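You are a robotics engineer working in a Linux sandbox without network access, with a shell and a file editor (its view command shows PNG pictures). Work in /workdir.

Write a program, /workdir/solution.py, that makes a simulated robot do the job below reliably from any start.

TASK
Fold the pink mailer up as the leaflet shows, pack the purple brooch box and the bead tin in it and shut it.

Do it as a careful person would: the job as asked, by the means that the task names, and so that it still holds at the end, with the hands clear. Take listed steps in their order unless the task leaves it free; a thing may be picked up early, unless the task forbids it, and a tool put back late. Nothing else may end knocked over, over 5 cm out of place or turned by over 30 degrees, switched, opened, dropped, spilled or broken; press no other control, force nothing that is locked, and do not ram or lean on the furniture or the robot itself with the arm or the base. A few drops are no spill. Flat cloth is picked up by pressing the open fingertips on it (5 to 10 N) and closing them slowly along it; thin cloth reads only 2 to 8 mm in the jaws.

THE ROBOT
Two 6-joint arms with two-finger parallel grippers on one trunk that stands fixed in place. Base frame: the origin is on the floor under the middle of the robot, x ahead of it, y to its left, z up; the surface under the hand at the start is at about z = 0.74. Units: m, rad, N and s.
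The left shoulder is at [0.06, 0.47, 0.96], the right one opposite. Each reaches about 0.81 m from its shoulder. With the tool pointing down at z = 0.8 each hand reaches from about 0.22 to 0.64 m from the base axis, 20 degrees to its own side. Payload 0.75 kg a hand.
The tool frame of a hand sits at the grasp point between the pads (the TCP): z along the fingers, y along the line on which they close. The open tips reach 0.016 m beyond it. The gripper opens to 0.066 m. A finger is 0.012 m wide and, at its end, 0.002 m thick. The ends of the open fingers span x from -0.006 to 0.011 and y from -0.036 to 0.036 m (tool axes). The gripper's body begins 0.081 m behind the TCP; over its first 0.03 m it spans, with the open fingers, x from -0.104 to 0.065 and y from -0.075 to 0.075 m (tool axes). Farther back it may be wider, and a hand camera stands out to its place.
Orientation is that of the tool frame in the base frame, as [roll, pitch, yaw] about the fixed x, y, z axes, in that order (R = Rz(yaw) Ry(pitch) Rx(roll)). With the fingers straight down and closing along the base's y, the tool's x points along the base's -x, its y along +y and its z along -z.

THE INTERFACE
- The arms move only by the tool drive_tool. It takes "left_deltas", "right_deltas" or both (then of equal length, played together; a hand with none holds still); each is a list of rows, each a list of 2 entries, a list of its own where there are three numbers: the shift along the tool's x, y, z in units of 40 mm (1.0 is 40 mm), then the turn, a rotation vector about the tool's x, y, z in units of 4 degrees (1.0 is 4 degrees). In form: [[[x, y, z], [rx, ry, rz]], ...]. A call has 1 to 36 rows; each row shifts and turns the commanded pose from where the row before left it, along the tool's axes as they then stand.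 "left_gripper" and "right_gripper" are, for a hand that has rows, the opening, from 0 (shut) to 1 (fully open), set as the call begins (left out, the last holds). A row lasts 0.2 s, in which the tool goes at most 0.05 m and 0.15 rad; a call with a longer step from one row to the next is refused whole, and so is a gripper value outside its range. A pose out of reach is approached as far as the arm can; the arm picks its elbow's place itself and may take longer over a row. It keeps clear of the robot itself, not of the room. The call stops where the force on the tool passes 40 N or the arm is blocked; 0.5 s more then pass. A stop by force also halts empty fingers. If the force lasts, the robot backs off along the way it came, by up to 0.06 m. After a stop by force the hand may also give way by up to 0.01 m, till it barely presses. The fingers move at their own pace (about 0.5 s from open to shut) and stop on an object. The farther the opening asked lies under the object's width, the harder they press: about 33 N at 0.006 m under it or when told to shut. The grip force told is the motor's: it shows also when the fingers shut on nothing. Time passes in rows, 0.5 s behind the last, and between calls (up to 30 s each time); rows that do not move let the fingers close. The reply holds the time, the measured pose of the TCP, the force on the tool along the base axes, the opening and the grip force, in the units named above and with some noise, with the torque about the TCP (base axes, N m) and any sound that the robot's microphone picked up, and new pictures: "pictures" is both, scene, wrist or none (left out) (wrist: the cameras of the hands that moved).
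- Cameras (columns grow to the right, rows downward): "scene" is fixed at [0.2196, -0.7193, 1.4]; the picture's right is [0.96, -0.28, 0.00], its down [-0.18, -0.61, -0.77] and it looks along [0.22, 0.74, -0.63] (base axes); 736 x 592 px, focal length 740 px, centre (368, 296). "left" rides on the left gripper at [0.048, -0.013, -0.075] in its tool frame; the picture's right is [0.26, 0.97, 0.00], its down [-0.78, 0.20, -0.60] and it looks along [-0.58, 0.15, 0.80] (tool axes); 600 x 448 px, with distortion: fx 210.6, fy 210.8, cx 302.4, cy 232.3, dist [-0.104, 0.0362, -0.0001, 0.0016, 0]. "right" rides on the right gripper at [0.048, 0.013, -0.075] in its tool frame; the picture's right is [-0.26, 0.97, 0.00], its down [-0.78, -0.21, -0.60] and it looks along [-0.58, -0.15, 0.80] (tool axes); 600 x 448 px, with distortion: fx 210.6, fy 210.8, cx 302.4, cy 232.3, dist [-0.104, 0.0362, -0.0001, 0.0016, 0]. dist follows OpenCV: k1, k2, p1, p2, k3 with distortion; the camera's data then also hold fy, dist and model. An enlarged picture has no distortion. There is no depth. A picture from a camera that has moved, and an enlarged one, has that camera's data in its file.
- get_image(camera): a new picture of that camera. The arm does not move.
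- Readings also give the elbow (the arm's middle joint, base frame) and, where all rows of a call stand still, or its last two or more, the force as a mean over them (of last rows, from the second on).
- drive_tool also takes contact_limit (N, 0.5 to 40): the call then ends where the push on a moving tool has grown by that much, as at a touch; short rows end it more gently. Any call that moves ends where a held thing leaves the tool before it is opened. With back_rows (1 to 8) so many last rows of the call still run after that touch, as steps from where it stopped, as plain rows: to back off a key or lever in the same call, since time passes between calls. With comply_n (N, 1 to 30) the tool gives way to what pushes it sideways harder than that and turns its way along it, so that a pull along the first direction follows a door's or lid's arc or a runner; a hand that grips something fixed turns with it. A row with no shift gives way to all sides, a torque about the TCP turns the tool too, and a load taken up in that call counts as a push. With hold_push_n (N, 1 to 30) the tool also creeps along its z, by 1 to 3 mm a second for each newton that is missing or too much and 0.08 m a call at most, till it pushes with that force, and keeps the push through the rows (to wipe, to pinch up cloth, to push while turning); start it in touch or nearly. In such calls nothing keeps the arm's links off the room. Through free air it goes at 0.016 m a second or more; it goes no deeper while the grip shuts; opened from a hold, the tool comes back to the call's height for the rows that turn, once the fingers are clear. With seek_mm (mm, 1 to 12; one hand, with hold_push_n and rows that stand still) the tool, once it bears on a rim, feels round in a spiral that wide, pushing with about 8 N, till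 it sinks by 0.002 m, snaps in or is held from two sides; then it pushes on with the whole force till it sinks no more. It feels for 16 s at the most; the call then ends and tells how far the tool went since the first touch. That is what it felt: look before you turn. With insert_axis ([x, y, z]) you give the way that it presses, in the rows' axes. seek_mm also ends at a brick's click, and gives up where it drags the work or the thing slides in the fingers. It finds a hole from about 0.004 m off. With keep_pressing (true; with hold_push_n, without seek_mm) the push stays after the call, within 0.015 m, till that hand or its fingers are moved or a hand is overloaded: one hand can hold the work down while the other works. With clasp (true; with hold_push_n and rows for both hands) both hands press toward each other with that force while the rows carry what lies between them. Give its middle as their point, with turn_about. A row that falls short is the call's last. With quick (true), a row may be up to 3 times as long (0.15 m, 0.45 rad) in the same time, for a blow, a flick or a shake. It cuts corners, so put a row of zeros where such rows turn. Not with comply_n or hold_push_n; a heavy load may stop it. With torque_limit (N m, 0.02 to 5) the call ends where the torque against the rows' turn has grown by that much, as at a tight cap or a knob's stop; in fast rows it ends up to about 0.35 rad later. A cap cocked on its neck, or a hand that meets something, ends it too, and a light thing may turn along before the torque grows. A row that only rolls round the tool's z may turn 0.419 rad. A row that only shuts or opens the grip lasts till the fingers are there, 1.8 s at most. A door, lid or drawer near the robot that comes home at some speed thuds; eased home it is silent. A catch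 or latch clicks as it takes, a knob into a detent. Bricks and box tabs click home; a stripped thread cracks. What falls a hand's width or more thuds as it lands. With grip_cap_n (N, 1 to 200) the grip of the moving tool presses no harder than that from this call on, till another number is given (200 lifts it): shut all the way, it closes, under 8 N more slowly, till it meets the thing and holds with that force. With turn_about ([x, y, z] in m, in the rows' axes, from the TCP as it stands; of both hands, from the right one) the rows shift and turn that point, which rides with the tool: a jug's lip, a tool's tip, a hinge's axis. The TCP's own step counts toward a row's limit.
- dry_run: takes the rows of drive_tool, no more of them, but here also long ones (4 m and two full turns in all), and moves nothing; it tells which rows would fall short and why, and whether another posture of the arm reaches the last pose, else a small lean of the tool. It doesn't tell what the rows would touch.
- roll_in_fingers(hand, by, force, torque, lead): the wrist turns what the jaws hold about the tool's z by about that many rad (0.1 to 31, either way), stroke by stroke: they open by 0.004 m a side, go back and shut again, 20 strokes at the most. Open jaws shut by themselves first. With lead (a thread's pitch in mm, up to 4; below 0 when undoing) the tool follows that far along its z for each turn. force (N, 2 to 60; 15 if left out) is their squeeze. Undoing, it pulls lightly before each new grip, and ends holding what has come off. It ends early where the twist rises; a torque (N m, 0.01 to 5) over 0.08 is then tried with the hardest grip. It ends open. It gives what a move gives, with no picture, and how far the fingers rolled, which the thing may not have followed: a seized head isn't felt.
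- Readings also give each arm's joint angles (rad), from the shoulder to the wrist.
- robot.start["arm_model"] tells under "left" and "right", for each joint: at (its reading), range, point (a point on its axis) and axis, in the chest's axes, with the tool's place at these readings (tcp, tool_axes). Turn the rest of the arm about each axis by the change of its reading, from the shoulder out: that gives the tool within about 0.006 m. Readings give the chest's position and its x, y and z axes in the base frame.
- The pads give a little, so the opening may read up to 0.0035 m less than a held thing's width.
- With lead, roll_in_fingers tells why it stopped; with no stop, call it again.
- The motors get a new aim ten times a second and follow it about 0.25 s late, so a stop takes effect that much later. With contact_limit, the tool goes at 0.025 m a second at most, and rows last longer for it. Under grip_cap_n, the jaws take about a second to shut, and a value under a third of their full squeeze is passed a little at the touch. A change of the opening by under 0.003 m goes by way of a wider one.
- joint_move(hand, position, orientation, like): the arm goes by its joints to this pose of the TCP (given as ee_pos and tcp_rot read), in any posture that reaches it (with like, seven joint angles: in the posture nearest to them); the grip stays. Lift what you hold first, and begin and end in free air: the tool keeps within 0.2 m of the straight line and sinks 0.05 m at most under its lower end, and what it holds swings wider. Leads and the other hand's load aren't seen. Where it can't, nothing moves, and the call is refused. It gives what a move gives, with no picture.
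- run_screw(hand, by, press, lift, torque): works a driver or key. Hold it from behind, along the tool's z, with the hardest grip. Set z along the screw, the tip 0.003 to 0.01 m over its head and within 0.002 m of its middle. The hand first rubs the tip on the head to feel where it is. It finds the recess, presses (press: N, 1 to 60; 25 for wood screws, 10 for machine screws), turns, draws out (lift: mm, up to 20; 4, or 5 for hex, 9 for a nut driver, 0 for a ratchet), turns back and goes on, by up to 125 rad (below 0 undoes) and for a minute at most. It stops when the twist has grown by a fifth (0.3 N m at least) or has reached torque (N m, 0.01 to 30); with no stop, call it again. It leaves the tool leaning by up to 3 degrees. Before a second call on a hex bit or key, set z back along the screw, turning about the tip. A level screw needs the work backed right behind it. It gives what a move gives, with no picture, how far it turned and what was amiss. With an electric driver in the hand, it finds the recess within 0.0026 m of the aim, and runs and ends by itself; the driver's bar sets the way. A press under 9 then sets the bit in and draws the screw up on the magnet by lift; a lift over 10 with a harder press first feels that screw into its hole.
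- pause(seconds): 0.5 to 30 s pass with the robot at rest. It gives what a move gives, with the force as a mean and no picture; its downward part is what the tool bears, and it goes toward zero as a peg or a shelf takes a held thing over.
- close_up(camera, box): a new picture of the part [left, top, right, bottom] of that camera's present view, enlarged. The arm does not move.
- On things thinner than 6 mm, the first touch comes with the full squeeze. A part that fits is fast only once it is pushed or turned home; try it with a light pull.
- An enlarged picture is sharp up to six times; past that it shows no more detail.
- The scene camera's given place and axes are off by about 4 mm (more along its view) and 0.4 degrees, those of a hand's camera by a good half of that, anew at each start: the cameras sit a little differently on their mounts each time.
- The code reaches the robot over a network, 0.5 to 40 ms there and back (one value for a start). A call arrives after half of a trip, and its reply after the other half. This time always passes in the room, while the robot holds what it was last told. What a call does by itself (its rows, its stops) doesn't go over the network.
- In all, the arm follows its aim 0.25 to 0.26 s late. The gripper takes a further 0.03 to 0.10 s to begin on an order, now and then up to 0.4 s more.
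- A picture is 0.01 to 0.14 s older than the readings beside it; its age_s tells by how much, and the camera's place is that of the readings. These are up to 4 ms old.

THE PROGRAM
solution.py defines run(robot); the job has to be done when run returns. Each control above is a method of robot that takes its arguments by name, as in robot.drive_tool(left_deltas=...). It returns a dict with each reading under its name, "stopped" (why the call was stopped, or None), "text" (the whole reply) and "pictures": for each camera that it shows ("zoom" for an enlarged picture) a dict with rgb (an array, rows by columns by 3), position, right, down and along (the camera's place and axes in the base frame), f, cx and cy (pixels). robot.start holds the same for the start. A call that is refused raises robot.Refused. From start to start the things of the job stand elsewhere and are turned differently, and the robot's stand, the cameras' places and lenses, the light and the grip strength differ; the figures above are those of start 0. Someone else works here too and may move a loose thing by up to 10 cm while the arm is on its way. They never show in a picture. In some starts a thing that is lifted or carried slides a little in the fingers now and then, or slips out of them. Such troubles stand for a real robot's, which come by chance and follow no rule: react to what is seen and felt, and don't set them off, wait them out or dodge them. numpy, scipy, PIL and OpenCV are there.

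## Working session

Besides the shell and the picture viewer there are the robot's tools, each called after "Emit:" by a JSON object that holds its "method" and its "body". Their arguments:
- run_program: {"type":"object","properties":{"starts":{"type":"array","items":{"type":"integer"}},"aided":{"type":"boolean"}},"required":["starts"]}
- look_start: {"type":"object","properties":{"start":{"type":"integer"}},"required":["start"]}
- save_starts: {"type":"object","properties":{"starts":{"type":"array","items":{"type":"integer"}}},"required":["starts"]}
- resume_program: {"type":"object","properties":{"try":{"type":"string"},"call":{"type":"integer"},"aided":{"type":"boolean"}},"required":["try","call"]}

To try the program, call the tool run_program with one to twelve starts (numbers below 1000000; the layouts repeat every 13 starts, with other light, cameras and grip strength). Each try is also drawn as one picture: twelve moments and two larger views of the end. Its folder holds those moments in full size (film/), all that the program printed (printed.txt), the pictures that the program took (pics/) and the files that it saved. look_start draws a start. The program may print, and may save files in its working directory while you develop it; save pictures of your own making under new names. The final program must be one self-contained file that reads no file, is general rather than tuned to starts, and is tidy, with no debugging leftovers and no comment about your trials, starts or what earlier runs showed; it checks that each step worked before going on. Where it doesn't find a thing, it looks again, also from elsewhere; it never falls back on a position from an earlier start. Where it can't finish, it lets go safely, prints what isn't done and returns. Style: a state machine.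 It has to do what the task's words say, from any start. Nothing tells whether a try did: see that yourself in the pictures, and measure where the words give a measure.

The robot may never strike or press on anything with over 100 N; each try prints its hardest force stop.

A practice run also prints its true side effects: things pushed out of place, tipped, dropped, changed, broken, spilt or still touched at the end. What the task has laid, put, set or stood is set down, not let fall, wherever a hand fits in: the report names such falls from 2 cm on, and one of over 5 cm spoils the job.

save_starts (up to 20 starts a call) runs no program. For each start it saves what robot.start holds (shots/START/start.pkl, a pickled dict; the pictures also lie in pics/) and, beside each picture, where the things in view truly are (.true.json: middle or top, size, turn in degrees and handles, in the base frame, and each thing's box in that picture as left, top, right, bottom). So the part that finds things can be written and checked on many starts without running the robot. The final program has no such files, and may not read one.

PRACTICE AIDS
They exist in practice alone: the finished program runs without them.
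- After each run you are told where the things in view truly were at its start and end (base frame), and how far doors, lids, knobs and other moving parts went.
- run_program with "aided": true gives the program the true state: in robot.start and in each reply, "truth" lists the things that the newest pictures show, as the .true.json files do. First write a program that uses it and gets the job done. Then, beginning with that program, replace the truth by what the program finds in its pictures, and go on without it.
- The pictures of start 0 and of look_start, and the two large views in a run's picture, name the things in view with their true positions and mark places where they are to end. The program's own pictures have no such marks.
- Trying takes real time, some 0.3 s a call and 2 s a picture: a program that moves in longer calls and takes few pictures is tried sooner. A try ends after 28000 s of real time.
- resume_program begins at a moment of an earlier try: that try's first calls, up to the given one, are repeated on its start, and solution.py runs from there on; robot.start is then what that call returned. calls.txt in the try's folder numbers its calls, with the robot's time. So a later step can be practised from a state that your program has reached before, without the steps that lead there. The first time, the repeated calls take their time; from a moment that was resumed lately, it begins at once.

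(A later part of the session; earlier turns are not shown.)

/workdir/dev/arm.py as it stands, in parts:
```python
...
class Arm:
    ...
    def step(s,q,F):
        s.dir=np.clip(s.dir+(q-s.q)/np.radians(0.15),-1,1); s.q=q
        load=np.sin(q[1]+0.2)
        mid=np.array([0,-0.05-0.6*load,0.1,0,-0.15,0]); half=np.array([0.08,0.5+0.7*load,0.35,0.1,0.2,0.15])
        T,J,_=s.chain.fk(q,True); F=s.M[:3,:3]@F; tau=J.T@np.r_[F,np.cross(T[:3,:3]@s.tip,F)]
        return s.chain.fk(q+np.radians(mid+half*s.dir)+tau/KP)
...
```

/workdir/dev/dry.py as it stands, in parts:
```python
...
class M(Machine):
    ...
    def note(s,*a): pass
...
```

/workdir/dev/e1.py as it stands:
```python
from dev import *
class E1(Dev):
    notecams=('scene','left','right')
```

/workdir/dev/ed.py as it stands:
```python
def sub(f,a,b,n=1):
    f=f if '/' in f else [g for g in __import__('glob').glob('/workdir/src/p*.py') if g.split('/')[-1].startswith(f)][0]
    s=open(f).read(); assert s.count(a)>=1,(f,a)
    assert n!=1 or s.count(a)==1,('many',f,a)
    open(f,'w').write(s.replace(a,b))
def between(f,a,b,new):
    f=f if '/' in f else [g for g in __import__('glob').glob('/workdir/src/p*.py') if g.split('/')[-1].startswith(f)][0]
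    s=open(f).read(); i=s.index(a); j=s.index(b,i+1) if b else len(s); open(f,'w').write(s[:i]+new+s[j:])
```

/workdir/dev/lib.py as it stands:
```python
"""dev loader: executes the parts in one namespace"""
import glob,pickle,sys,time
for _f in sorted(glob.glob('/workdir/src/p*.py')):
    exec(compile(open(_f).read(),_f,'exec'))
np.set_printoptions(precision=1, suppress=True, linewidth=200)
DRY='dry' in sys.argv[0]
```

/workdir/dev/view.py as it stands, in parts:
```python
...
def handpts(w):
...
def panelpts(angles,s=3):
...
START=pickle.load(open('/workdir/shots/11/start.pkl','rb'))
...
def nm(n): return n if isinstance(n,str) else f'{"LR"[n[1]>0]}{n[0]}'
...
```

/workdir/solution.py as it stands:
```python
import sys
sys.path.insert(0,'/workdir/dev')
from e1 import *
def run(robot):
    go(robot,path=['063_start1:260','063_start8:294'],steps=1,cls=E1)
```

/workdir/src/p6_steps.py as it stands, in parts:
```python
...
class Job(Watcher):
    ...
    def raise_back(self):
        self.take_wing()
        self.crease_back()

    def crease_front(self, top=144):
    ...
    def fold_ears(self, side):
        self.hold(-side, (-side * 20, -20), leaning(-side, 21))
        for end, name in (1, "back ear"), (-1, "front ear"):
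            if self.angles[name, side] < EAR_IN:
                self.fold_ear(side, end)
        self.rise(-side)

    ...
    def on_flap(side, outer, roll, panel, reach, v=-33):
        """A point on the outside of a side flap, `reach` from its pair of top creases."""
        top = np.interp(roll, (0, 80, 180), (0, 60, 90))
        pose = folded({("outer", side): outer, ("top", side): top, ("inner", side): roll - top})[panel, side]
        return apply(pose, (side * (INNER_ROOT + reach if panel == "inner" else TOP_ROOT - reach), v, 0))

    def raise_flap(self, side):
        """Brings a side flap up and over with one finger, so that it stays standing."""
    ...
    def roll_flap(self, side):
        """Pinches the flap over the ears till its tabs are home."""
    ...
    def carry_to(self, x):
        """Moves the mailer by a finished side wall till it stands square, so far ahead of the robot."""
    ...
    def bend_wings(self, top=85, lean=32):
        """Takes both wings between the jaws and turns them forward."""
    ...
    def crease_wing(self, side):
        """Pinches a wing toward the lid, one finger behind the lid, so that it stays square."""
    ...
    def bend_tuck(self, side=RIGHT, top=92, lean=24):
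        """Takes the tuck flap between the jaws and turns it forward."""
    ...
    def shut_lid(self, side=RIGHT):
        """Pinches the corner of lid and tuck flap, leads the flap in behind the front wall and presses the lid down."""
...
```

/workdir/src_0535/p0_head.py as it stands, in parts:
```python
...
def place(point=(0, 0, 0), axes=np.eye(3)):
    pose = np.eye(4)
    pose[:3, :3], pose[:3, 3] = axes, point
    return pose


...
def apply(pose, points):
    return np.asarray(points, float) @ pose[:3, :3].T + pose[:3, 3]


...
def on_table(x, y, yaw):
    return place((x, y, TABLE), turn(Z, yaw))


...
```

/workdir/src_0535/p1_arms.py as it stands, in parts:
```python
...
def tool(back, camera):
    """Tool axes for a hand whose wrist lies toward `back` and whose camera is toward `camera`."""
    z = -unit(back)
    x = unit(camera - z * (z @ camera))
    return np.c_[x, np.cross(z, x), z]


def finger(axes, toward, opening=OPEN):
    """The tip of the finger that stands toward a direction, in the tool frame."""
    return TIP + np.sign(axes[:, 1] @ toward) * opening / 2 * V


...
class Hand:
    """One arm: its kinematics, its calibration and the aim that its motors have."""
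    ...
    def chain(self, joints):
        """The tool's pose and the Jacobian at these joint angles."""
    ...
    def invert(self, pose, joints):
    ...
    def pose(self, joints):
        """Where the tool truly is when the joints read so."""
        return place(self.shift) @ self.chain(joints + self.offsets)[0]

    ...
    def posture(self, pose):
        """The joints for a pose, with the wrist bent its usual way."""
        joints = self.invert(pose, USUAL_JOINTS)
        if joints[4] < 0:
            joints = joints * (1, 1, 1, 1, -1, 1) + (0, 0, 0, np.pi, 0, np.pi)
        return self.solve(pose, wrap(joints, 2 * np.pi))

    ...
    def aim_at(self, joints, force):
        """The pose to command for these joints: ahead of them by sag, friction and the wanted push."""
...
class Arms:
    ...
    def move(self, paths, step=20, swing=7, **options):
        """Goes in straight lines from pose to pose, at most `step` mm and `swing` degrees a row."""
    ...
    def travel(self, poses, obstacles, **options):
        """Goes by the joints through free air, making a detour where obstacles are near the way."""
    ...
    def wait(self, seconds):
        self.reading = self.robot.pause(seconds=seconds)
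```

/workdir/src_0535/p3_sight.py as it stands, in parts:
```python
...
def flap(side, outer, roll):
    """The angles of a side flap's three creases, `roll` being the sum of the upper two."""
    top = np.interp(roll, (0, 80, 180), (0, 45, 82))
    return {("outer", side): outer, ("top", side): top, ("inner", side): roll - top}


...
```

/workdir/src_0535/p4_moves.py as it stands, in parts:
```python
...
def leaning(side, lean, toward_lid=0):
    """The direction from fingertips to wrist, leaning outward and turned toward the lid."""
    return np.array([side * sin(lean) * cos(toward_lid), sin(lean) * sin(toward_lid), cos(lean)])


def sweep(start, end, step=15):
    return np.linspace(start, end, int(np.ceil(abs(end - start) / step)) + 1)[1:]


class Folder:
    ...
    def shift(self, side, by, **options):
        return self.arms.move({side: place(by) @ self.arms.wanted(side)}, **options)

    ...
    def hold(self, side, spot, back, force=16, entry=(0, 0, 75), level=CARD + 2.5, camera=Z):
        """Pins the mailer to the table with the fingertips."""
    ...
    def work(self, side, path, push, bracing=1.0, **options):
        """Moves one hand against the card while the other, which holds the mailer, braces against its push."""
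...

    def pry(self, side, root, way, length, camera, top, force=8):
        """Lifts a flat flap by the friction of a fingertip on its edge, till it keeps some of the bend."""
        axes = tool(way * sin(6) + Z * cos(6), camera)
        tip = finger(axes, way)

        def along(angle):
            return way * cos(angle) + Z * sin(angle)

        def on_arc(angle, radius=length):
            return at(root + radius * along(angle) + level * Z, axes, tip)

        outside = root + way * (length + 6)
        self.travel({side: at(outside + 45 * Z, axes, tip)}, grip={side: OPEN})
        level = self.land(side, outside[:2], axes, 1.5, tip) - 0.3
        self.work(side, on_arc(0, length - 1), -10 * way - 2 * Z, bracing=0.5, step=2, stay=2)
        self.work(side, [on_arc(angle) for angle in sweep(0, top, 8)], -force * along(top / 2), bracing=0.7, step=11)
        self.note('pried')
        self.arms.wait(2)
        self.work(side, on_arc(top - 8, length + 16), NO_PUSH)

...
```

```bash
cd /workdir; python - <<'E'
import sys; sys.path.insert(0,'/workdir/dev')
from ed import *
between('p6','    def roll_flap(self, side):','    def carry_to(','''    def roll_flap(self, side, span=42):
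        """One hand pushes the flap over the ears and bears on its top, while the other folds its tabs home."""
        arms, way = self.arms, side * U
        axes = tool(leaning(side, 60) - 0.2 * V, -V)

        def astride(u, z):
            return at((side * u, -20, z), axes, finger(axes, Z, span))

        def inside(roll, off=4):
            outward = Z * sin(roll) + way * cos(roll)
            return at(self.on_flap(side, 90, roll, "inner", 46, -18) + off * outward, tool(leaning(-side, 27), Z))

        self.travel({side: astride(185, 92)}, grip={side: span})
        self.work(side, [astride(125, 88), astride(90, 90), astride(78, 84)], -3 * way, step=10)
        self.note('up')
        self.work(side, astride(79, 59), -way - 7 * Z, step=5, stay=1)
        self.note('over')
        self.shift(-side, 10 * Z, push={-side: NO_PUSH})
        arms.move({-side: [place(-45 * way) @ inside(80), inside(80), inside(95)]})
        self.work(-side, [inside(roll) for roll in sweep(95, 140)], way - 3 * Z, step=8)
        self.note('140')
        self.work(-side, [inside(roll) for roll in sweep(140, 180, 10)], 6 * way - Z, step=6, stay=1)
        self.note('180')
        arms.move({side: astride(79, 59), -side: inside(180)}, push={side: -5 * way - 16 * Z, -side: 7 * way - 3 * Z}, stay=5)
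        self.note('pressed')
        arms.move({side: astride(86, 70), -side: inside(180, 12)}, push={side: NO_PUSH, -side: NO_PUSH}, step=6)
        arms.move({side: astride(150, 110), -side: place(-60 * way + 75 * Z) @ inside(180)})
        self.angles.update({**flap(side, 90, 180), ("back ear", side): 90, ("front ear", side): 90})

    def fold_side(self, side):
        self.hold(-side, (-side * 24, -18), leaning(-side, 21))
        if self.angles["outer", side] < 30:
            self.raise_flap(side)
            self.note('raised')
        self.roll_flap(side)

''')
E
cat dev/ed.py; cd dev; timeout 200 python dry.py 2>&1 | cut -c1-200 | grep -i -A12 "SIDE_WALL" | head -60
```

```text
def sub(f,a,b,n=1):
    f=f if '/' in f else [g for g in __import__('glob').glob('/workdir/src/p*.py') if g.split('/')[-1].startswith(f)][0]
    s=open(f).read(); assert s.count(a)>=1,(f,a)
    assert n!=1 or s.count(a)==1,('many',f,a)
    open(f,'w').write(s.replace(a,b))
def between(f,a,b,new):
    f=f if '/' in f else [g for g in __import__('glob').glob('/workdir/src/p*.py') if g.split('/')[-1].startswith(f)][0]
    s=open(f).read(); i=s.index(a); j=s.index(b,i+1) if b else len(s); open(f,'w').write(s[:i]+new+s[j:])
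== 367s SIDE_WALL -1 [436.   8. -86.]
405s fold_side:216>roll_flap:195 Lfinger/Linner=-1 Lfinger/Louter=6 Lfinger/Ltop=-1 Lfinger/Lfront ear=-1
407s fold_side:216>roll_flap:197 Lfinger/Lfront ear=-1 Lfinger/Louter=-1 Lfinger/Ltop=-1 Lfinger/Linner=-1 Lroot/Linner=0
412s fold_side:216>roll_flap:201 Lfinger/Lfront ear=-1 Lfinger/Louter=-1 Lfinger/Ltop=-1 Lfinger/Linner=-1 Lroot/Linner=0 hands=17
414s fold_side:216>roll_flap:203 Lfinger/Lfront ear=-1 Lfinger/Louter=-1 Lfinger/Ltop=-1 Lfinger/Linner=-1 Lroot/Linner=0 hands=1 R limit=5 R elbow=41
416s fold_side:216>roll_flap:205 Lfinger/Lfront ear=-1 Lfinger/Louter=-1 Lfinger/Ltop=-1 Lfinger/Linner=-1 Lroot/Linner=0 R limit=5 R elbow=41 hands=1
417s fold_side:216>roll_flap:207 Lfinger/Lfront ear=-1 Lfinger/Louter=-1 Lfinger/Ltop=-1 Lfinger/Linner=-1 Lroot/Linner=4 R limit=5 hands=1
418s fold_side:216>roll_flap:208 Lfinger/Louter=-1 Lfinger/Ltop=-1 Lfinger/Linner=-1
== 428s SIDE_WALL 1 [436.   8. -86.]
466s fold_side:216>roll_flap:195 Rfinger/Rinner=-1 Rfinger/Router=6 Rfinger/Rtop=-0 Rfinger/Rfront ear=-1
468s fold_side:216>roll_flap:197 Rfinger/Rfront ear=-1 Rfinger/Router=-1 Rfinger/Rtop=-1 Rfinger/Rinner=-1 Rroot/Rinner=0
473s fold_side:216>roll_flap:201 Rfinger/Rfront ear=-1 Rfinger/Router=-1 Rfinger/Rtop=-1 Rfinger/Rinner=-1 Rroot/Rinner=0 hands=17
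475s fold_side:216>roll_flap:203 Rfinger/Rfront ear=-1 Rfinger/Router=-1 Rfinger/Rtop=-1 Rfinger/Rinner=-1 Rroot/Rinner=0 hands=1
477s fold_side:216>roll_flap:205 Rfinger/Rfront ear=-1 Rfinger/Router=-1 Rfinger/Rtop=-1 Rfinger/Rinner=-1 Rroot/Rinner=0 hands=1
478s fold_side:216>roll_flap:207 Rfinger/Rfront ear=-1 Rfinger/Router=-1 Rfinger/Rtop=-1 Rfinger/Rinner=-1 Rroot/Rinner=4 hands=1
479s fold_side:216>roll_flap:208 Rfinger/Router=-1 Rfinger/Rtop=-1 Rfinger/Rinner=-1
== 489s CARRY 380 [436.   8. -86.]
493s carry_to:224 Rfinger/Rfront ear=-1 Rfinger/Router=-1 Rfinger/Rtop=-1 Rfinger/Rinner=-1
496s carry_to:225 Rfinger/Rfront ear=-1 Rfinger/Router=-1 Rfinger/Rtop=-1 Rfinger/Rinner=-1 Rfinger/front=-1
== 505s WINGS [380.   0. -90.]
511s bend_wings:245 Lfinger/Lwing=-1 Rfinger/Rwing=-1
```

```bash
cd /workdir; cat dev/dry.py
```

```text
"""dry run of the machine: python dry.py [dx dy dyaw] [v]"""
from fake import *
import lib
class F2(Fake):
    Refused=KeyError
    def joint_move(s,**kw): return s.read()
    def read(s):
        r=super().read()
        for side in SIDES:
            if s.w[side]==0: r[NAME[side]+'_width']=s.job.gripw/1000
        return r
class M(Machine):
    gripw=2; err=(0,0,0)
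    def note(s,*a): pass
    def fitted(s,*a): pass
    def entered(s,step):
        if step[0] is not State.LOOK: print(f'== {s.arms.robot.t:.0f}s',step[0].name,*step[1:],np.round(coordinates(s.arms.frame)))
        s.step=step if step[0] is not State.LOOK else s.step
        if step[0] in(State.PACK,State.CLEAR): s.gripw=THINGS[step[1]][0]-2
        else: s.gripw=2
    def view(s,c): return None
    def close_view(s): return None
    def sighted(s,t): return True
    def packed(s,t): return t in s.set_in
    def land(s,side,spot,axes,level,tip=TIP): super().land(side,spot,axes,level,tip); return level
    def look(s):
        if s.step[0] in(State.SLIDE,State.CARRY,State.BACK_WALL): s.arms.frame=moved(s.arms.frame,s.err)
        if s.step[0] is State.SHUT: s.angles.update(back=90,lid=90,tuck=90)
        super().look()
lib.search_place=lambda v,f,*a:f
lib.fit_mailer=lambda v,f,a,p:(f,a,1)
lib.calibrate=lambda c,v,f:(f,np.ones(9))
lib.search_thing=lambda v,t,*a:(J.places[t],1)
def dry(err=(0,0,0),quiet=False,places=None):
    global J
    f=F2(); J=j=M(f); f.job=j; j.err=err
    j.places=places or {'brooch box':on_table(300,330,40),'bead tin':on_table(450,-250,-20)}
    for side,h in j.arms.hands.items():
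        def row(q,F,h=h,side=side):
            if sys._getframe(1).f_code.co_name=='play': f.rows[side].append(q)
            return Hand.aim_at(h,q,F)
        h.aim_at=row
    j.run(); print('total',round(f.t),'s',f.n,'calls')
if __name__=='__main__':
    dry(tuple(map(float,sys.argv[1:4])) if len(sys.argv)>3 else (0,0,0))
```

```bash
cd /workdir; cat dev/fake.py; cat dev/lib.py
```

```text
from view import *
import view
class Fake:
    """follows the wanted joints exactly and reports what the hands come near"""
    def __init__(s): s.start=START; s.n=0; s.t=0; s.w={-1:66,1:66}; s.rows={-1:[],1:[]}; s.pts={}; s.out=[]
    def read(s):
        r={'stopped':None,'text':'','clock':s.t}
        for side,h in s.job.arms.hands.items():
            P=h.chain(h.joints)[0]; q=np.zeros(7); q[JOINTS]=h.joints; n=NAME[side]
            r.update({n+'_ee_pos':P[:3,3]/1000,n+'_tcp_rot':Rotation.from_matrix(P[:3,:3]).as_euler('xyz'),n+'_joint angles':q,n+'_width':s.w[side]/1000})
        return r
    def pause(s,seconds): s.t+=seconds; s.n+=1; return s.read()
    def drive_tool(s,**kw):
        s.n+=1; job=s.job; M=job.arms.frame; T={n:cKDTree(p) for n,p in panelpts(job.angles).items()}; near={}; n=0; Q={}
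        def rec(k,d,lim=7):
            if d<lim: near[k]=min(d,near.get(k,99))
        for side in SIDES:
            rows=kw.get(NAME[side]+'_deltas',[]); n=max(n,len(rows))
            if NAME[side]+'_gripper' in kw: s.w[side]=66*kw[NAME[side]+'_gripper']
            for a,b in rows:
                if np.linalg.norm(a)*40>50 or np.linalg.norm(b)*4>8.59: print('ROW TOO LONG',s.n,side,rows.index([a,b]),len(rows),np.array(a)*40,np.array(b)*4)
            Q[side]=s.rows[side]; s.rows[side]=[]
        HP={side:handpts(s.w[side]) for side in SIDES}
        for i in range(max(map(len,Q.values()))):
            W={}
            for side in SIDES:
                h=job.arms.hands[side]; q=Q[side][i] if Q[side] else h.joints; P=inverse(M)@h.pose(q); c='LR'[side>0]
                W[side]={k:apply(P,p) for k,p in HP[side].items()}
                if not Q[side]: continue
                rec(c+' pitch',np.degrees(abs(q[4])),18); rec(c+' limit',np.degrees(min((q-h.limits[:,0]).min(),(h.limits[:,1]-q).min())),6); rec(c+' elbow',np.degrees(q[2]),42)
                for k,p in W[side].items():
                    for nn,t in T.items():
                        if k=='finger' and abs(job.angles.get(nn,0))<3 and t.data[:,2].max()<4: continue
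                        rec(f'{c}{k}/{nm(nn)}',t.query(p,distance_upper_bound=12)[0].min()-1.4)
                    if k!='finger': rec(f'{c}{k}/table',p[:,2].min())
                    w_=apply(M,p); rec(f'{c}{k}/platform',np.hypot(np.maximum(w_[:,0]-178,0),np.maximum(w_[:,2]-833,0)).min(),12)
                    rec(f'{c}{k}/leaflet',(600+(w_[:,2]-740)*0.6-w_[:,0]).min(),10)
            rec('hands',cKDTree(np.vstack(list(W[-1].values()))).query(np.vstack(list(W[1].values())),distance_upper_bound=30)[0].min(),20)
        s.t+=0.2*n+0.5
        if near:
            f=sys._getframe(); L=[]
            while f:
                if 'p6_' in f.f_code.co_filename or 'p5_' in f.f_code.co_filename: L.append(f'{f.f_code.co_name}:{f.f_lineno}')
                f=f.f_back
            print(f'{s.t:.0f}s','>'.join(L[::-1][:2]),' '.join(f'{k}={v:.0f}' for k,v in near.items()))
        return s.read()
class Dry(Job):
    def note(s,tag,cams=None): pass
    def look(s,tag=''): pass
    def land(s,side,spot,axes,level,tip=TIP): super().land(side,spot,axes,level,tip); return level
    def draw(s,tag,**angles):
        a=s.arms; check(tag,{k:(a.wanted(k),a.robot.w[k]) for k in SIDES},{**s.angles,**angles.get('a',{})},a.frame[0,3],a.frame[1,3],out=a.robot.out)
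def dry(x0,angles={}):
    f=Fake(); j=Dry(f); f.job=j; j.arms.frame=on_table(x0,0,-90); j.angles.update(angles)
    for side,h in j.arms.hands.items():
        def row(q,F,h=h,side=side): f.rows[side].append(q); return Hand.aim_at(h,q,F)
        h.aim_at=row
    return j
"""dev loader: executes the parts in one namespace"""
import glob,pickle,sys,time
for _f in sorted(glob.glob('/workdir/src/p*.py')):
    exec(compile(open(_f).read(),_f,'exec'))
np.set_printoptions(precision=1, suppress=True, linewidth=200)
DRY='dry' in sys.argv[0]
```

```bash
cd /workdir/dev; cat > rmap.py <<'E'
"""reach map of steps: python rmap.py step[,step] 'xs' 'ys' 'yaws'"""
from view import *
from multiprocessing import Pool
HP={w:np.vstack([p[::3] for p in handpts(w).values()]) for w in (0,66)}
class Q:
    Refused=KeyError
    def __init__(s): s.start=START; s.w={-1:66,1:66}; s.rows={-1:[],1:[]}; s.worst={}
    def read(s):
        r={'stopped':None,'text':'','clock':0}
        for side,h in s.job.arms.hands.items():
            P=h.chain(h.joints)[0]; q=np.zeros(7); q[JOINTS]=h.joints; n=NAME[side]
            r.update({n+'_ee_pos':P[:3,3]/1000,n+'_tcp_rot':Rotation.from_matrix(P[:3,:3]).as_euler('xyz'),n+'_joint angles':q,n+'_width':(s.w[side] or s.job.gripw)/1000})
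        return r
    def pause(s,seconds): return s.read()
    def joint_move(s,**k): return s.read()
    def drive_tool(s,**kw):
        f=sys._getframe(); line=0
        while f and not line:
            if 'p6_' in f.f_code.co_filename: line=f.f_lineno
            f=f.f_back
        def rec(k,d,tag=''):
            if d<s.worst.get(k,(999,))[0]: s.worst[k]=(d,f'{tag}@{line}')
        R={}
        for side in SIDES:
            if NAME[side]+'_gripper' in kw: s.w[side]=66*kw[NAME[side]+'_gripper']
            R[side]=s.rows[side]; s.rows[side]=[]
        for i in range(max(map(len,R.values()))):
            W={}
            for side in SIDES:
                h=s.job.arms.hands[side]; q=R[side][i] if R[side] else h.joints; c='LR'[side>0]
                W[side]=w=apply(h.pose(q),HP[66 if s.w[side]>25 else 0])
                if not R[side]: continue
                m=np.degrees(np.minimum(q-h.limits[:,0],h.limits[:,1]-q)); rec('lim',m.min(),c+str(m.argmin())); rec('pitch',np.degrees(abs(q[4])),c)
                rec('plat',np.hypot(np.maximum(w[:,0]-168,0),np.maximum(w[:,2]-833,0)).min(),c); rec('leaf',(600+(w[:,2]-740)*0.6-w[:,0]).min(),c)
            rec('hands',cKDTree(W[-1]).query(W[1],distance_upper_bound=40)[0].min())
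        return s.read()
class D(Machine):
    gripw=2
    def note(s,*a): pass
    def land(s,side,spot,axes,level,tip=TIP): super().land(side,spot,axes,level,tip); return level
    def views_from(s,*a): pass
A0={}; A1={'back':82}; A2={**A1,'front':86}; A3={**A2,**{(n,s):82 for n in('back ear','front ear') for s in SIDES}}
A4={**A3,**flap(-1,90,180),**flap(1,90,180)}; A5={**A4,('wing',-1):47,('wing',1):47}; A6={**A4,('wing',-1):90,('wing',1):90}; A7={**A6,'tuck':50}
STEPS={'back':(A0,lambda j:j.raise_back()),'front':(A1,lambda j:j.crease_front()),'earsL':(A2,lambda j:j.fold_ears(-1)),'earsR':(A2,lambda j:j.fold_ears(1)),
 'sideL':(A3,lambda j:j.fold_side(-1)),'sideR':({**A3,**flap(-1,90,180)},lambda j:j.fold_side(1)),'wings':(A4,lambda j:j.bend_wings()),'wingL':(A5,lambda j:j.crease_wing(-1)),'wingR':(A5,lambda j:j.crease_wing(1)),
 'tuck':(A6,lambda j:j.bend_tuck()),'shut':(A7,lambda j:j.shut_lid())}
def one(a):
    name,x,y,yaw=a; f=Q(); j=D(f); f.job=j; j.arms.frame=on_table(x,y,yaw); j.angles.update(STEPS[name][0])
    for side,h in j.arms.hands.items():
        tip,back,camera=np.multiply(LOOKS[0][1],(side,1,1)); h.joints=h.posture(on_table(np.clip(x,340,440),y/2,-90)@at(tip,tool(back,camera))); h.aim_at(h.joints,NO_PUSH)
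        def row(q,F,h=h,side=side): f.rows[side].append(q); return Hand.aim_at(h,q,F)
        h.aim_at=row
    try: STEPS[name][1](j); e=''
    except Trouble as t: e=' FAIL '+str(t)[4:60]
    lim={'lim':12,'pitch':15,'plat':25,'leaf':20,'hands':20}
    return f'{name} {x} {y} {yaw}: '+' '.join(f'{k}={v:.0f}{t}' for k,(v,t) in f.worst.items() if v<lim[k])+e
if __name__=='__main__':
    import itertools
    with Pool(8) as p:
        for l in p.map(one,list(itertools.product(sys.argv[1].split(','),*[np.atleast_1d(eval(a)).tolist() for a in sys.argv[2:5]]))): print(l)
E
nproc; time python rmap.py front,earsL,earsR,sideL,sideR '380,400,420' '0' '-90'
```

```text
2
front 380 0 -90: plat=0L@113
front 400 0 -90: plat=7L@113
front 420 0 -90: lim=12L1@112
earsL 380 0 -90: 
earsL 400 0 -90: 
earsL 420 0 -90: 
earsR 380 0 -90: 
earsR 400 0 -90: 
earsR 420 0 -90: 
sideL 380 0 -90: hands=1@207
sideL 400 0 -90: hands=1@207
sideL 420 0 -90: lim=10R1@203 hands=1@207
sideR 380 0 -90: hands=1@207
sideR 400 0 -90: hands=1@207
sideR 420 0 -90: lim=9L1@203 hands=1@207
real	0m4.318s
user	0m7.645s
sys	0m0.560s
```

```bash
cd /workdir/dev; python rmap.py front '405,420,435' '-20,10,40' '-80,-90,-100' | sed 's/FAIL.*/FAIL/'; sed -n '110,114p' ../src/p6_steps.py
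```

```text
front 405 -20 -80: lim=0L1@112 FAIL
front 405 -20 -90: lim=8L1@112 plat=12L@113
front 405 -20 -100: plat=11L@113
front 405 10 -80: lim=10L1@112 plat=17L@113
front 405 10 -90: plat=12L@113
front 405 10 -100: plat=11L@113
front 405 40 -80: plat=17L@113
front 405 40 -90: plat=12L@113
front 405 40 -100: plat=11L@113
front 420 -20 -80:  FAIL
front 420 -20 -90: lim=6L1@112
front 420 -20 -100: 
front 420 10 -80: lim=9L1@112
front 420 10 -90: 
front 420 10 -100: 
front 420 40 -80: 
front 420 40 -90: 
front 420 40 -100: 
front 435 -20 -80:  FAIL
front 435 -20 -90: lim=3L1@112
front 435 -20 -100: lim=11L1@112
front 435 10 -80: lim=6L1@112
front 435 10 -90: 
front 435 10 -100: 
front 435 40 -80: 
front 435 40 -90: 
front 435 40 -100: 
        self.hold(RIGHT, (86, 14), leaning(RIGHT, 42, 0), 21, entry=(45, -20, 50))
        if self.angles["front"] < 16:
            self.pry(LEFT, root, -V, length, -U, 48, 11)
        on_arc = self.scoop(LEFT, root, -V, length, tool(leaning(LEFT, 33, -62), -U), depth=10)
        self.note('under')
```

```bash
cd /workdir/dev; grep -n "def handpts" -A16 view.py; cat > e2.py <<'E'
from view import *
side=-1; way=side*U
def test(leanA,fA,vA,leanB,turnB,camB,vB,span=42):
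    axes=tool(leaning(side,leanA)-fA*V,-V); A=at((side*79,vA,59),axes,finger(axes,Z,span))
    PA={k:apply(A,p) for k,p in handpts(span).items()}; worst={}
    T={n:cKDTree(p) for n,p in panelpts({'back':82,'front':84,('back ear',1):88,('front ear',1):88,('back ear',-1):88,('front ear',-1):88,**flap(1,90,180)}).items() if n[1]!=-1 or n[0]=='wing'}
    for roll in (80,110,140,160,180):
        B=at(Job.on_flap(side,90,roll,'inner',46,vB)+4*(Z*sin(roll)+way*cos(roll)),tool(leaning(-side,leanB,turnB),camB))
        for k,p in handpts(0).items():
            p=apply(B,p)
            for ka,pa in PA.items():
                d=cKDTree(pa).query(p)[0].min(); worst[f'A{ka}/B{k}']=min(d,worst.get(f'A{ka}/B{k}',99))
            for n,t in T.items(): worst[f'B{k}/{nm(n)}']=min(t.query(p)[0].min()-1.4,worst.get(f'B{k}/{nm(n)}',99))
    h=Hand(1,START); 
    try: q=np.degrees(h.posture(on_table(435,25,-90)@B)).round()
    except Trouble as t: q=str(t)[-40:]
    print(leanA,fA,vA,leanB,turnB,camB,vB,{k:round(v) for k,v in worst.items() if v<22},q)
test(60,.2,-20,27,0,Z,-18)
test(60,.2,-20,27,-25,Z,-10)
test(60,.2,-20,33,-25,Z,-10)
test(60,.2,-20,33,-15,V,-15)
test(60,.2,-20,40,-15,V,-15)
test(60,.2,-20,40,-25,V,-10)
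test(60,.2,-20,45,-25,V,-5)
test(60,0,-20,40,-25,V,-10)
test(60,.2,-20,33,-25,V-U,-10)
test(60,.2,-20,33,-25,-V,-10)
E
python e2.py
```

```text
6:def handpts(w):
7-    F=[]
8-    for d in np.arange(0,76,2.5):
9-        for s in(1,-1):
10-            xs=np.linspace(max(-4-d*.36,-28),min(8+d*.36,30),7)
11-            for y in (w/2+d*.087,w/2+2+d*.384): F+=[(x,s*y,16-d) for x in xs]
12-    G=[boxpts((-15,s*(w/2+22)-12,-81),(15,s*(w/2+22)+12,-60)) for s in(1,-1)]
13-    return dict(finger=np.array(F),root=np.vstack(G),rail=boxpts((-20,-72,-105),(20,72,-81)),cam=boxpts((25,-25,-112),(65,25,-78)),
14-      brk=np.vstack([boxpts((-115,-24,-148),(-65,24,-98)),boxpts((-65,-12,-125),(-20,12,-105))]),body=boxpts((-25,-25,-215),(25,25,-105)))
15-def panelpts(angles,s=3):
16-    P=folded(angles); out={}
17-    for n,(_,_,_,o) in PANELS.items():
18-        o=np.array(o,'f4'); lo,hi=o.min(0),o.max(0)
19-        if n not in _c:
20-            g=np.stack(np.meshgrid(np.arange(lo[0],hi[0],s),np.arange(lo[1],hi[1],s)),-1).reshape(-1,2)
21-            g=[p for p in g if cv2.pointPolygonTest(o,(float(p[0]),float(p[1])),False)>=0]
22-            for a,b in zip(o,np.roll(o,1,0)): g+=list(np.linspace(a,b,int(np.linalg.norm(a-b)/s)+2))
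60 0.2 -20 27 0 [0. 0. 1.] -18 {'Afinger/Bfinger': 1, 'Bfinger/floor': 11, 'Bfinger/front': 19, 'Broot/front': 20, 'Brail/lid': 19, 'Bbrk/Rback ear': 20, 'Bbrk/Rfront ear': 13, 'Bbrk/Router': 14, 'Bbrk/Rtop': 8, 'Bbrk/Rinner': 8} t angles [ 53.  72.  28.  18.  59. 137.]
60 0.2 -20 27 -25 [0. 0. 1.] -10 {'Afinger/Bfinger': 0, 'Bfinger/floor': 11, 'Bfinger/front': 6, 'Afinger/Broot': 18, 'Broot/front': 14, 'Afinger/Bcam': 19, 'Aroot/Bcam': 19, 'Bbrk/front': 2, 'Bbrk/Rfront ear': 16, 'Bbrk/Router': 17, 'Bbrk/Rtop': 11, 'Bbrk/Rinner': 11} [ 57.  66.  40.   5.  48. 169.]
60 0.2 -20 33 -25 [0. 0. 1.] -10 {'Afinger/Bfinger': 1, 'Bfinger/floor': 10, 'Bfinger/front': 1, 'Broot/front': 8, 'Bbrk/front': -1, 'Bbrk/Rfront ear': 2, 'Bbrk/Router': 1, 'Bbrk/Rtop': 0, 'Bbrk/Rinner': 0} [ 56.  61.  52.   8.  35. 166.]
60 0.2 -20 33 -15 [0. 1. 0.] -15 {'Afinger/Bfinger': 1, 'Bfinger/floor': 12, 'Bfinger/front': 11, 'Brail/front': 15} [  55.   62.   50.   18.   38. -134.]
60 0.2 -20 40 -15 [0. 1. 0.] -15 {'Afinger/Bfinger': 4, 'Bfinger/floor': 12, 'Bfinger/front': 8, 'Broot/front': 20, 'Brail/front': 9} [  54.   59.   60.   30.   27. -146.]
60 0.2 -20 40 -25 [0. 1. 0.] -10 {'Afinger/Bfinger': 2, 'Bfinger/floor': 11, 'Bfinger/front': 6, 'Broot/front': 15, 'Brail/front': 3} [  56.   58.   61.   15.   22. -131.]
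60 0.2 -20 45 -25 [0. 1. 0.] -5 {'Afinger/Bfinger': 4, 'Bfinger/floor': 11, 'Bfinger/front': 8, 'Broot/front': 16, 'Brail/front': 3, 'Brail/Rtop': 16, 'Brail/Rinner': 16, 'Bbody/front': 17} [  56.   57.   65.   28.   14. -142.]
60 0 -20 40 -25 [0. 1. 0.] -10 {'Afinger/Bfinger': 2, 'Bfinger/floor': 11, 'Bfinger/front': 6, 'Broot/front': 15, 'Brail/front': 3} [  56.   58.   61.   15.   22. -131.]
60 0.2 -20 33 -25 [-1.  1.  0.] -10 {'Afinger/Bfinger': 1, 'Bfinger/floor': 10, 'Bfinger/front': 2, 'Afinger/Broot': 19, 'Broot/front': 16, 'Bbrk/front': 7} [  56.   61.   52.    8.   35. -170.]
60 0.2 -20 33 -25 [-0. -1. -0.] -10 {'Afinger/Bfinger': 1, 'Bfinger/floor': 11, 'Bfinger/front': 12, 'Afinger/Broot': 19, 'Brail/front': 15, 'Bcam/front': 12, 'Bbrk/lid': 1, 'Bbrk/tuck': 8} [56. 62. 50.  8. 36. 54.]
```

```bash
cd /workdir; python - <<'E'
import sys; sys.path.insert(0,'/workdir/dev')
from ed import *
between('p6','    def roll_flap(self, side','    def carry_to(','''    def roll_flap(self, side, span=38):
        """One hand pushes the flap over the ears and bears on its top, while the other folds its tabs home."""
        arms, way = self.arms, side * U

        def astride(u, z, lean=60):
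            axes = tool(leaning(side, lean) - 0.2 * V, -V)
            return at((side * u, -20, z), axes, finger(axes, Z, span))

        def inside(roll, off=2):
            outward = Z * sin(roll) + way * cos(roll)
            return at(self.on_flap(side, 90, roll, "inner", 37, -12) + off * outward, tool(leaning(-side, 44, -8), V))

        self.travel({side: astride(185, 92, 50)}, grip={side: span})
        self.work(side, [astride(125, 88, 50), astride(88, 92, 48), astride(74, 82, 46)], -3 * way, step=10)
        self.note('up')
        self.work(side, [astride(76, 66, 50), astride(82, 60)], -2 * way - 8 * Z, step=5, swing=4, stay=1)
        self.note('over')
        self.shift(-side, 40 * Z, push={-side: NO_PUSH})
        arms.move({-side: [place(-35 * way) @ inside(75), inside(80), inside(95)]})
        self.work(-side, [inside(roll) for roll in sweep(95, 140)], way - 3 * Z, step=8)
        self.note('140')
        self.work(-side, [inside(roll) for roll in sweep(140, 180, 10)], 6 * way - Z, step=6, stay=1)
        self.note('180')
        arms.move({side: astride(82, 60), -side: inside(180)}, push={side: -6 * way - 16 * Z, -side: 7 * way - 3 * Z}, stay=5)
        self.note('pressed')
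        arms.move({side: astride(88, 70), -side: inside(180, 12)}, push={side: NO_PUSH, -side: NO_PUSH}, step=6)
        arms.move({side: astride(150, 110), -side: place(-50 * way + 70 * Z) @ inside(180)})
        self.angles.update({**flap(side, 90, 180), ("back ear", side): 90, ("front ear", side): 90})

    def fold_side(self, side):
        self.hold(-side, (-side * 22, -15), leaning(-side, 15, -35), camera=V, entry=(0, -17, 85))
        if self.angles["outer", side] < 30:
            self.raise_flap(side)
            self.note('raised')
        self.roll_flap(side)

''')
sub('p4','def pry(self, side, root, way, length, camera, top, force=8):','def pry(self, side, root, way, length, camera, top, force=8, lean=0):')
sub('p4','axes = tool(way * sin(6) + Z * cos(6), camera)','axes = tool(way * sin(6) + leaning(side, lean), camera)')
sub('p6','self.pry(LEFT, root, -V, length, -U, 48, 11)','self.pry(LEFT, root, -V, length, -U, 48, 11, lean=11)')
E
cd dev;  python rmap.py front '405,420,435' '-20,30' '-80,-100' | sed 's/FAIL.*/FAIL/'; python rmap.py sideL,sideR '400,440' '-30,30' '-80,-100' | sed 's/FAIL.*/FAIL/';  timeout 200 python dry.py 2>&1 | cut -c1-200 | grep -i -A12 "SIDE_WALL 1" | sed 's/Rfinger[^=]*=[-0-9]*//g'
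```

```text
front 405 -20 -80: plat=17L@113
front 405 -20 -100: plat=11L@113
front 405 30 -80: plat=17L@113
front 405 30 -100: plat=11L@113
front 420 -20 -80: lim=12L1@112
front 420 -20 -100: 
front 420 30 -80: 
front 420 30 -100: 
front 435 -20 -80: lim=10L1@112
front 435 -20 -100: 
front 435 30 -80: 
front 435 30 -100: 
sideL 400 -30 -80: pitch=12L@179 hands=12@177 FAIL
sideL 400 -30 -100: hands=12@177 FAIL
sideL 400 30 -80: hands=12@177 FAIL
sideL 400 30 -100: hands=3@203
sideL 440 -30 -80: hands=12@177 FAIL
sideL 440 -30 -100: hands=12@177 FAIL
sideL 440 30 -80: hands=12@177 FAIL
sideL 440 30 -100: lim=9R1@203 hands=3@203
sideR 400 -30 -80: hands=3@203
sideR 400 -30 -100: hands=14@177 FAIL
sideR 400 30 -80: hands=14@177 FAIL
sideR 400 30 -100: pitch=12R@179 hands=14@177 FAIL
sideR 440 -30 -80: lim=9L1@203 hands=3@203
sideR 440 -30 -100: hands=14@177 FAIL
sideR 440 30 -80: hands=14@177 FAIL
sideR 440 30 -100: hands=14@177 FAIL
```

```bash
cd /workdir/dev; python rmap.py sideL,sideR '420' '0' '-90'; sed -n '177p;179p;203p' ../src/p6_steps.py; cat >> e2.py <<'E'
print()
for side in SIDES:
  h=Hand(side,START)
  for back in (leaning(side,15,-35),leaning(side,21,-15),leaning(side,44,-8),leaning(side,44,-20),leaning(side,44,5)):
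    for cam in (V,V-side*0.6*U):
      o=[]
      for fr in on_table(420,0,-90),on_table(400,30,-80),on_table(400,-30,-100),on_table(440,30*side,-90+10*side):
        try: o.append(np.degrees(h.posture(fr@at((side*(22 if back[2]>.8 else -86),-12,15),tool(back,cam)))).round())
        except Trouble as t: o.append(str(t)[-30:])
      print(side,back,cam,*o)
E
python e2.py | tail -20
```

```text
sideL 420 0 -90: hands=12@177 FAIL right arm cannot take the joint angles [  47.   39.   88
sideR 420 0 -90: hands=14@177 FAIL left arm cannot take the joint angles [  47.   39.   88.
        self.work(side, path, -way, step=10)
        self.work(side, [place(12 * Z) @ path[-1], place(125 * way + 35 * Z) @ path[-1]], NO_PUSH)
        self.work(-side, [inside(roll) for roll in sweep(140, 180, 10)], 6 * way - Z, step=6, stay=1)
-1 [-0.2 -0.1  1. ] [0. 1. 0.] [  52.   46.   76.    1.   42. -128.] [  53.   40.   88.   -4.   37. -113.] [  54.   49.   71.    4.   45. -137.] [  51.   54.   61.    5.   50. -141.]
-1 [-0.2 -0.1  1. ] [0.6 1.  0. ] [  52.   46.   77.    1.   42. -159.] [  53.   40.   88.   -4.   37. -144.] [  54.   49.   72.    4.   45. -169.] [  51.   54.   62.    5.   50. -172.]
-1 [-0.3 -0.1  0.9] [0. 1. 0.] [  49.   45.   81.   16.   36. -141.] [  50.   38.   94.   11.   28. -128.] [  51.   47.   75.   18.   41. -150.] [  48.   52.   65.   17.   47. -152.]
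-1 [-0.3 -0.1  0.9] [0.6 1.  0. ] [  49.   44.   82.   16.   36. -171.] [  50.   38.   94.   11.   28. -158.]  51.  47.  75.  18.  41. 180.]  48.  52.  65.  17.  46. 178.]
-1 [-0.7 -0.1  0.7] [0. 1. 0.] [  51.   54.   72.   57.   25. -173.]   49.   84.   70.   14. -180.]   57.   66.   54.   32. -175.] [  51.   62.   55.   49.   38. -170.]
-1 [-0.7 -0.1  0.7] [0.6 1.  0. ] [ 51.  54.  72.  57.  25. 162.] [ 52.  49.  84.  71.  14. 155.] [ 54.  57.  66.  55.  32. 160.] [ 50.  62.  55.  49.  38. 165.]
-1 [-0.7 -0.2  0.7] [0. 1. 0.] [  55.   52.   76.   51.   14. -166.] [  56.   48.   86.   50.    3. -157.] [  57.   54.   72.   53.   20. -174.] [  53.   59.   63.   47.   25. -169.]
-1 [-0.7 -0.2  0.7] [0.6 1.  0. ] [ 55.  52.  76.  52.  14. 166.] [ 56.  48.  86.  52.   3. 173.] [ 57.  54.  72.  54.  20. 159.] [ 53.  59.  63.  47.  25. 164.]
-1 [-0.7  0.1  0.7] [0. 1. 0.] [  49.   58.   63.   54.   38. -171.]   51.   79.   65.   27. -176.] [  51.   62.   55.   51.   46. -171.] [  48.   70.   39.   46.   54. -166.]
-1 [-0.7  0.1  0.7] [0.6 1.  0. ] [ 49.  58.  63.  54.  38. 166.] [ 49.  51.  79.  65.  27. 160.] [ 51.  62.  55.  51.  46. 165.] [ 48.  70.  39.  46.  54. 171.]
1 [ 0.2 -0.1  1. ] [0. 1. 0.] [  52.   46.   76.    1.   42. -128.] [  54.   49.   71.    4.   45. -137.] [  53.   40.   88.   -4.   37. -113.] [  51.   54.   62.    5.   50. -141.]
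1 [ 0.2 -0.1  1. ] [-0.6  1.   0. ] [  52.   46.   77.    1.   42. -159.] [  54.   49.   72.    4.   45. -169.] [  53.   40.   88.   -4.   37. -144.] [  51.   53.   62.    5.   50. -172.]
1 [ 0.3 -0.1  0.9] [0. 1. 0.] [  49.   44.   81.   16.   36. -141.] [  51.   47.   75.   18.   41. -150.] [  50.   38.   94.   11.   28. -128.] [  48.   52.   65.   17.   47. -152.]
1 [ 0.3 -0.1  0.9] [-0.6  1.   0. ] [  49.   44.   82.   16.   36. -172.]  51.  47.  76.  18.  41. 180.] [  50.   38.   94.   11.   28. -158.]  48.  52.  66.  17.  46. 178.]
1 [ 0.7 -0.1  0.7] [0. 1. 0.] [  51.   54.   72.   57.   25. -173.]   57.   66.   54.   32. -175.]   49.   84.   70.   14. -180.] [  51.   62.   55.   49.   38. -170.]
1 [ 0.7 -0.1  0.7] [-0.6  1.   0. ] [ 51.  54.  72.  57.  25. 162.] [ 54.  57.  66.  55.  32. 160.] [ 52.  49.  84.  71.  14. 155.] [ 50.  62.  55.  49.  38. 165.]
1 [ 0.7 -0.2  0.7] [0. 1. 0.] [  55.   52.   76.   51.   14. -166.] [  57.   54.   72.   54.   20. -174.] [  56.   48.   86.   50.    3. -157.] [  53.   58.   63.   47.   25. -169.]
1 [ 0.7 -0.2  0.7] [-0.6  1.   0. ] [ 55.  52.  76.  52.  14. 166.] [ 57.  54.  72.  54.  20. 159.] [ 56.  48.  86.  53.   3. 173.] [ 53.  58.  63.  47.  25. 164.]
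1 [0.7 0.1 0.7] [0. 1. 0.] [  49.   58.   63.   54.   38. -171.] [  51.   62.   55.   51.   46. -171.]   51.   79.   65.   27. -176.] [  48.   70.   39.   46.   54. -166.]
1 [0.7 0.1 0.7] [-0.6  1.   0. ] [ 49.  58.  63.  54.  38. 166.] [ 51.  62.  55.  51.  46. 165.] [ 49.  51.  79.  65.  27. 160.] [ 48.  70.  39.  46.  53. 171.]
```

```bash
cd /workdir/dev; cat > e2.py <<'E'
from view import *
import itertools
side=-1; way=side*U
T={n:cKDTree(p) for n,p in panelpts({'back':82,'front':86,('back ear',1):88,('front ear',1):88,('back ear',-1):88,('front ear',-1):88,**flap(1,90,180)}).items() if n[1]!=-1 and n!='floor' or n[0]=='wing'}
h=Hand(1,START); HB=handpts(0); allB=np.vstack(list(HB.values()))
def test(leanB,turnB,k,vB,span=33,reach=39):
    axes=tool(leaning(side,60)-.2*V,-V); A=at((side*(101-span/2),vB-5,62),axes,finger(axes,Z,span))
    PA=cKDTree(apply(A,np.vstack(list(handpts(span).values())))); worst={}; lim=[]
    for roll in (80,140,180):
        B=at(Job.on_flap(side,90,roll,'inner',reach,vB)+2*(Z*sin(roll)+way*cos(roll)),tool(leaning(-side,leanB,turnB),V+k*U))
        worst['A']=min(worst.get('A',99),PA.query(apply(B,allB))[0].min())
        for kk,p in HB.items():
            for n,t in T.items(): worst[f'{kk}/{nm(n)}']=min(t.query(apply(B,p),distance_upper_bound=30)[0].min()-1.4,worst.get(f'{kk}/{nm(n)}',99))
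        for fr in itertools.product((400,440),(-25,25),(-82,-98)):
            q=h.invert(on_table(*fr)@B,np.radians([50,50,70,30,30,-150])); lim.append(np.degrees([70-np.degrees(q[1]),175+np.degrees(q[5]),np.degrees(q[4])])*np.pi/180)
    print(leanB,turnB,k,vB,{k:round(v) for k,v in worst.items() if v<16},np.min(lim,0).round())
for a in itertools.product((36,40),(-18,-6),(0,.2,.4),(0,)): test(*a)
E
python e2.py
```

```text
36 -18 0 0 {'A': 3} [ 7.  9. 18.]
36 -18 0.2 0 {'A': 1, 'rail/front': 13} [ 7. 18. 18.]
36 -18 0.4 0 {'A': 2, 'finger/front': 14, 'rail/front': 4} [ 7. 27. 18.]
36 -6 0 0 {'A': 3, 'cam/lid': 15} [ 3.  5. 25.]
36 -6 0.2 0 {'A': 2, 'cam/lid': 15} [ 3. 14. 25.]
36 -6 0.4 0 {'A': 1, 'rail/front': 16, 'cam/lid': 13} [ 3. 23. 25.]
40 -18 0 0 {'A': 5} [ 9. -5. 12.]
40 -18 0.2 0 {'A': 4, 'finger/front': 16, 'rail/front': 10} [ 9.  4. 12.]
40 -18 0.4 0 {'A': 4, 'finger/front': 13, 'rail/front': 2} [ 9. 13. 12.]
40 -6 0 0 {'A': 6, 'cam/lid': 15} [ 5. -5. 21.]
40 -6 0.2 0 {'A': 4, 'cam/lid': 15} [ 5.  4. 21.]
40 -6 0.4 0 {'A': 3, 'rail/front': 15, 'cam/lid': 13} [ 5. 12. 21.]
```

```bash
cd /workdir; python - <<'E'
import sys; sys.path.insert(0,'/workdir/dev')
from ed import *
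between('p6','        shapes = (5, 20), (16, 22), (30, 28), (45, 42)','    def carry_to(','''        shapes = (5, 20), (16, 22), (30, 26), (45, 28), (60, 28), (77, 28)
        path = [at(self.on_flap(side, *shape, "inner", 44, -4), axes, tip) for shape in shapes]
        self.work(side, path, -way, step=10)
        arms.wait(3)
        self.work(side, place(130 * way + 10 * Z) @ path[-1], NO_PUSH)
        self.angles.update(flap(side, 42, 28))

    def roll_flap(self, side):
        """One hand pushes the flap over the ears and bears on its top, while the other folds its tabs home."""
        arms, way = self.arms, side * U

        def astride(u, z, lean, opening=33):
            axes = tool(leaning(side, lean) - 0.2 * V, -V)
            return at((side * u, -5, z), axes, finger(axes, way, opening))

        def inside(roll, off=2):
            spot = self.on_flap(side, 90, roll, "inner", 44, 2) + off * (Z * sin(roll) + way * cos(roll))
            return at(spot, tool(leaning(-side, 38, -14), V - 0.25 * way))

        self.travel({side: astride(262, 22, 50, OPEN)}, grip={side: OPEN})
        self.work(side, [astride(u, z, 50, OPEN) for u, z in ((200, 20), (135, 28), (103, 42))], -2 * way, step=12)
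        self.note('up')
        self.work(side, astride(103, 50, 48), -2 * way - 2 * Z, grip={side: 33}, stay=1)
        self.work(side, astride(100, 32, 60), -2 * way - 8 * Z, step=5, swing=4, stay=1)
        self.note('over')
        self.shift(-side, 40 * Z, push={-side: NO_PUSH})
        arms.move({-side: [place(-30 * way) @ inside(75), inside(80), inside(95)]})
        self.work(-side, [inside(roll) for roll in sweep(95, 140)], way - 3 * Z, step=8)
        self.note('140')
        self.work(-side, [inside(roll) for roll in sweep(140, 180, 10)], 6 * way - Z, step=6, stay=1)
        self.note('180')
        arms.move({side: astride(100, 32, 60), -side: inside(180)}, push={side: -6 * way - 16 * Z, -side: 7 * way - 3 * Z}, stay=5)
        self.note('pressed')
        arms.move({side: astride(106, 42, 60), -side: inside(180, 12)}, push={side: NO_PUSH, -side: NO_PUSH}, step=6)
        arms.move({side: astride(170, 85, 50), -side: place(-55 * way + 75 * Z - 15 * V) @ inside(180)})
        self.angles.update({**flap(side, 90, 180), ("back ear", side): 90, ("front ear", side): 90})

    def fold_side(self, side):
        self.hold(-side, (-side * 24, -12), leaning(-side, 15, -35), entry=(0, -17, 85), camera=V - 0.2 * side * U)
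        if self.angles["outer", side] < 30:
            self.raise_flap(side)
            self.note('raised')
        self.roll_flap(side)

''')
E
cd dev;  python rmap.py sideL,sideR '400,440' '-25,25' '-82,-98' | sed 's/FAIL.*/FAIL/';  timeout 200 python dry.py 2>&1 | cut -c1-200 | grep -i -A14 "SIDE_WALL 1" | sed 's/Rfinger[^=]*=[-0-9]*//g'
```

```text
sideL 400 -25 -82: lim=10R5@201 hands=2@204
sideL 400 -25 -98: hands=2@204
sideL 400 25 -82: hands=2@204
sideL 400 25 -98: hands=2@204
sideL 440 -25 -82: hands=2@204
sideL 440 -25 -98: hands=2@204
sideL 440 25 -82: lim=7R1@204 hands=2@204
sideL 440 25 -98: lim=7R1@204 hands=2@204
sideR 400 -25 -82: hands=2@204
sideR 400 -25 -98: hands=2@204
sideR 400 25 -82: hands=2@204
sideR 400 25 -98: lim=10L5@201 hands=2@204
sideR 440 -25 -82: lim=7L1@204 hands=2@204
sideR 440 -25 -98: lim=7L1@204 hands=2@204
sideR 440 25 -82: hands=2@204
sideR 440 25 -98: hands=2@204
== 425s SIDE_WALL 1 [436.   8. -86.]
433s fold_side:213 Lfinger/front=5
434s fold_side:213 Lfinger/front=5
439s fold_side:215>raise_flap:173 Lfinger/front=5
441s fold_side:215>raise_flap:173 Lfinger/front=5
444s fold_side:215>raise_flap:173 Lfinger/front=5
453s fold_side:215>raise_flap:177 Lfinger/front=5
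458s fold_side:215>raise_flap:179 Lfinger/front=5
463s fold_side:217>roll_flap:195 Lfinger/front=5    Rcam/Rinner=2 Rrail/Rinner=2   Rroot/Rinner=4
463s fold_side:217>roll_flap:197 Lfinger/front=5    Rroot/Rinner=-0 Rrail/Rinner=6 Rcam/Rinner=1
465s fold_side:217>roll_flap:198 Lfinger/front=5     Rroot/Rinner=3 Rrail/Rinner=-0 Rcam/Rinner=-1 
469s fold_side:217>roll_flap:202      Rrail/Rinner=-0 Rcam/Rinner=-1
472s fold_side:217>roll_flap:204      Rrail/Rinner=-0 Rcam/Rinner=-1 hands=3
473s fold_side:217>roll_flap:206      Rrail/Rinner=-0 Rcam/Rinner=-1 hands=3
474s fold_side:217>roll_flap:208      Rrail/Rinner=2 Rcam/Rinner=-0 hands=11
```

```bash
cd /workdir; sed -i 's/self.hold(-side, (-side \* 24, -12), leaning(-side, 15, -35), entry=(0, -17, 85)/self.hold(-side, (-side * 24, -6), leaning(-side, 15, -30), entry=(0, -12, 85)/' src/p6_steps.py; sed -i 's/steps=1/steps=2/' solution.py
```

```text
(no output)
```

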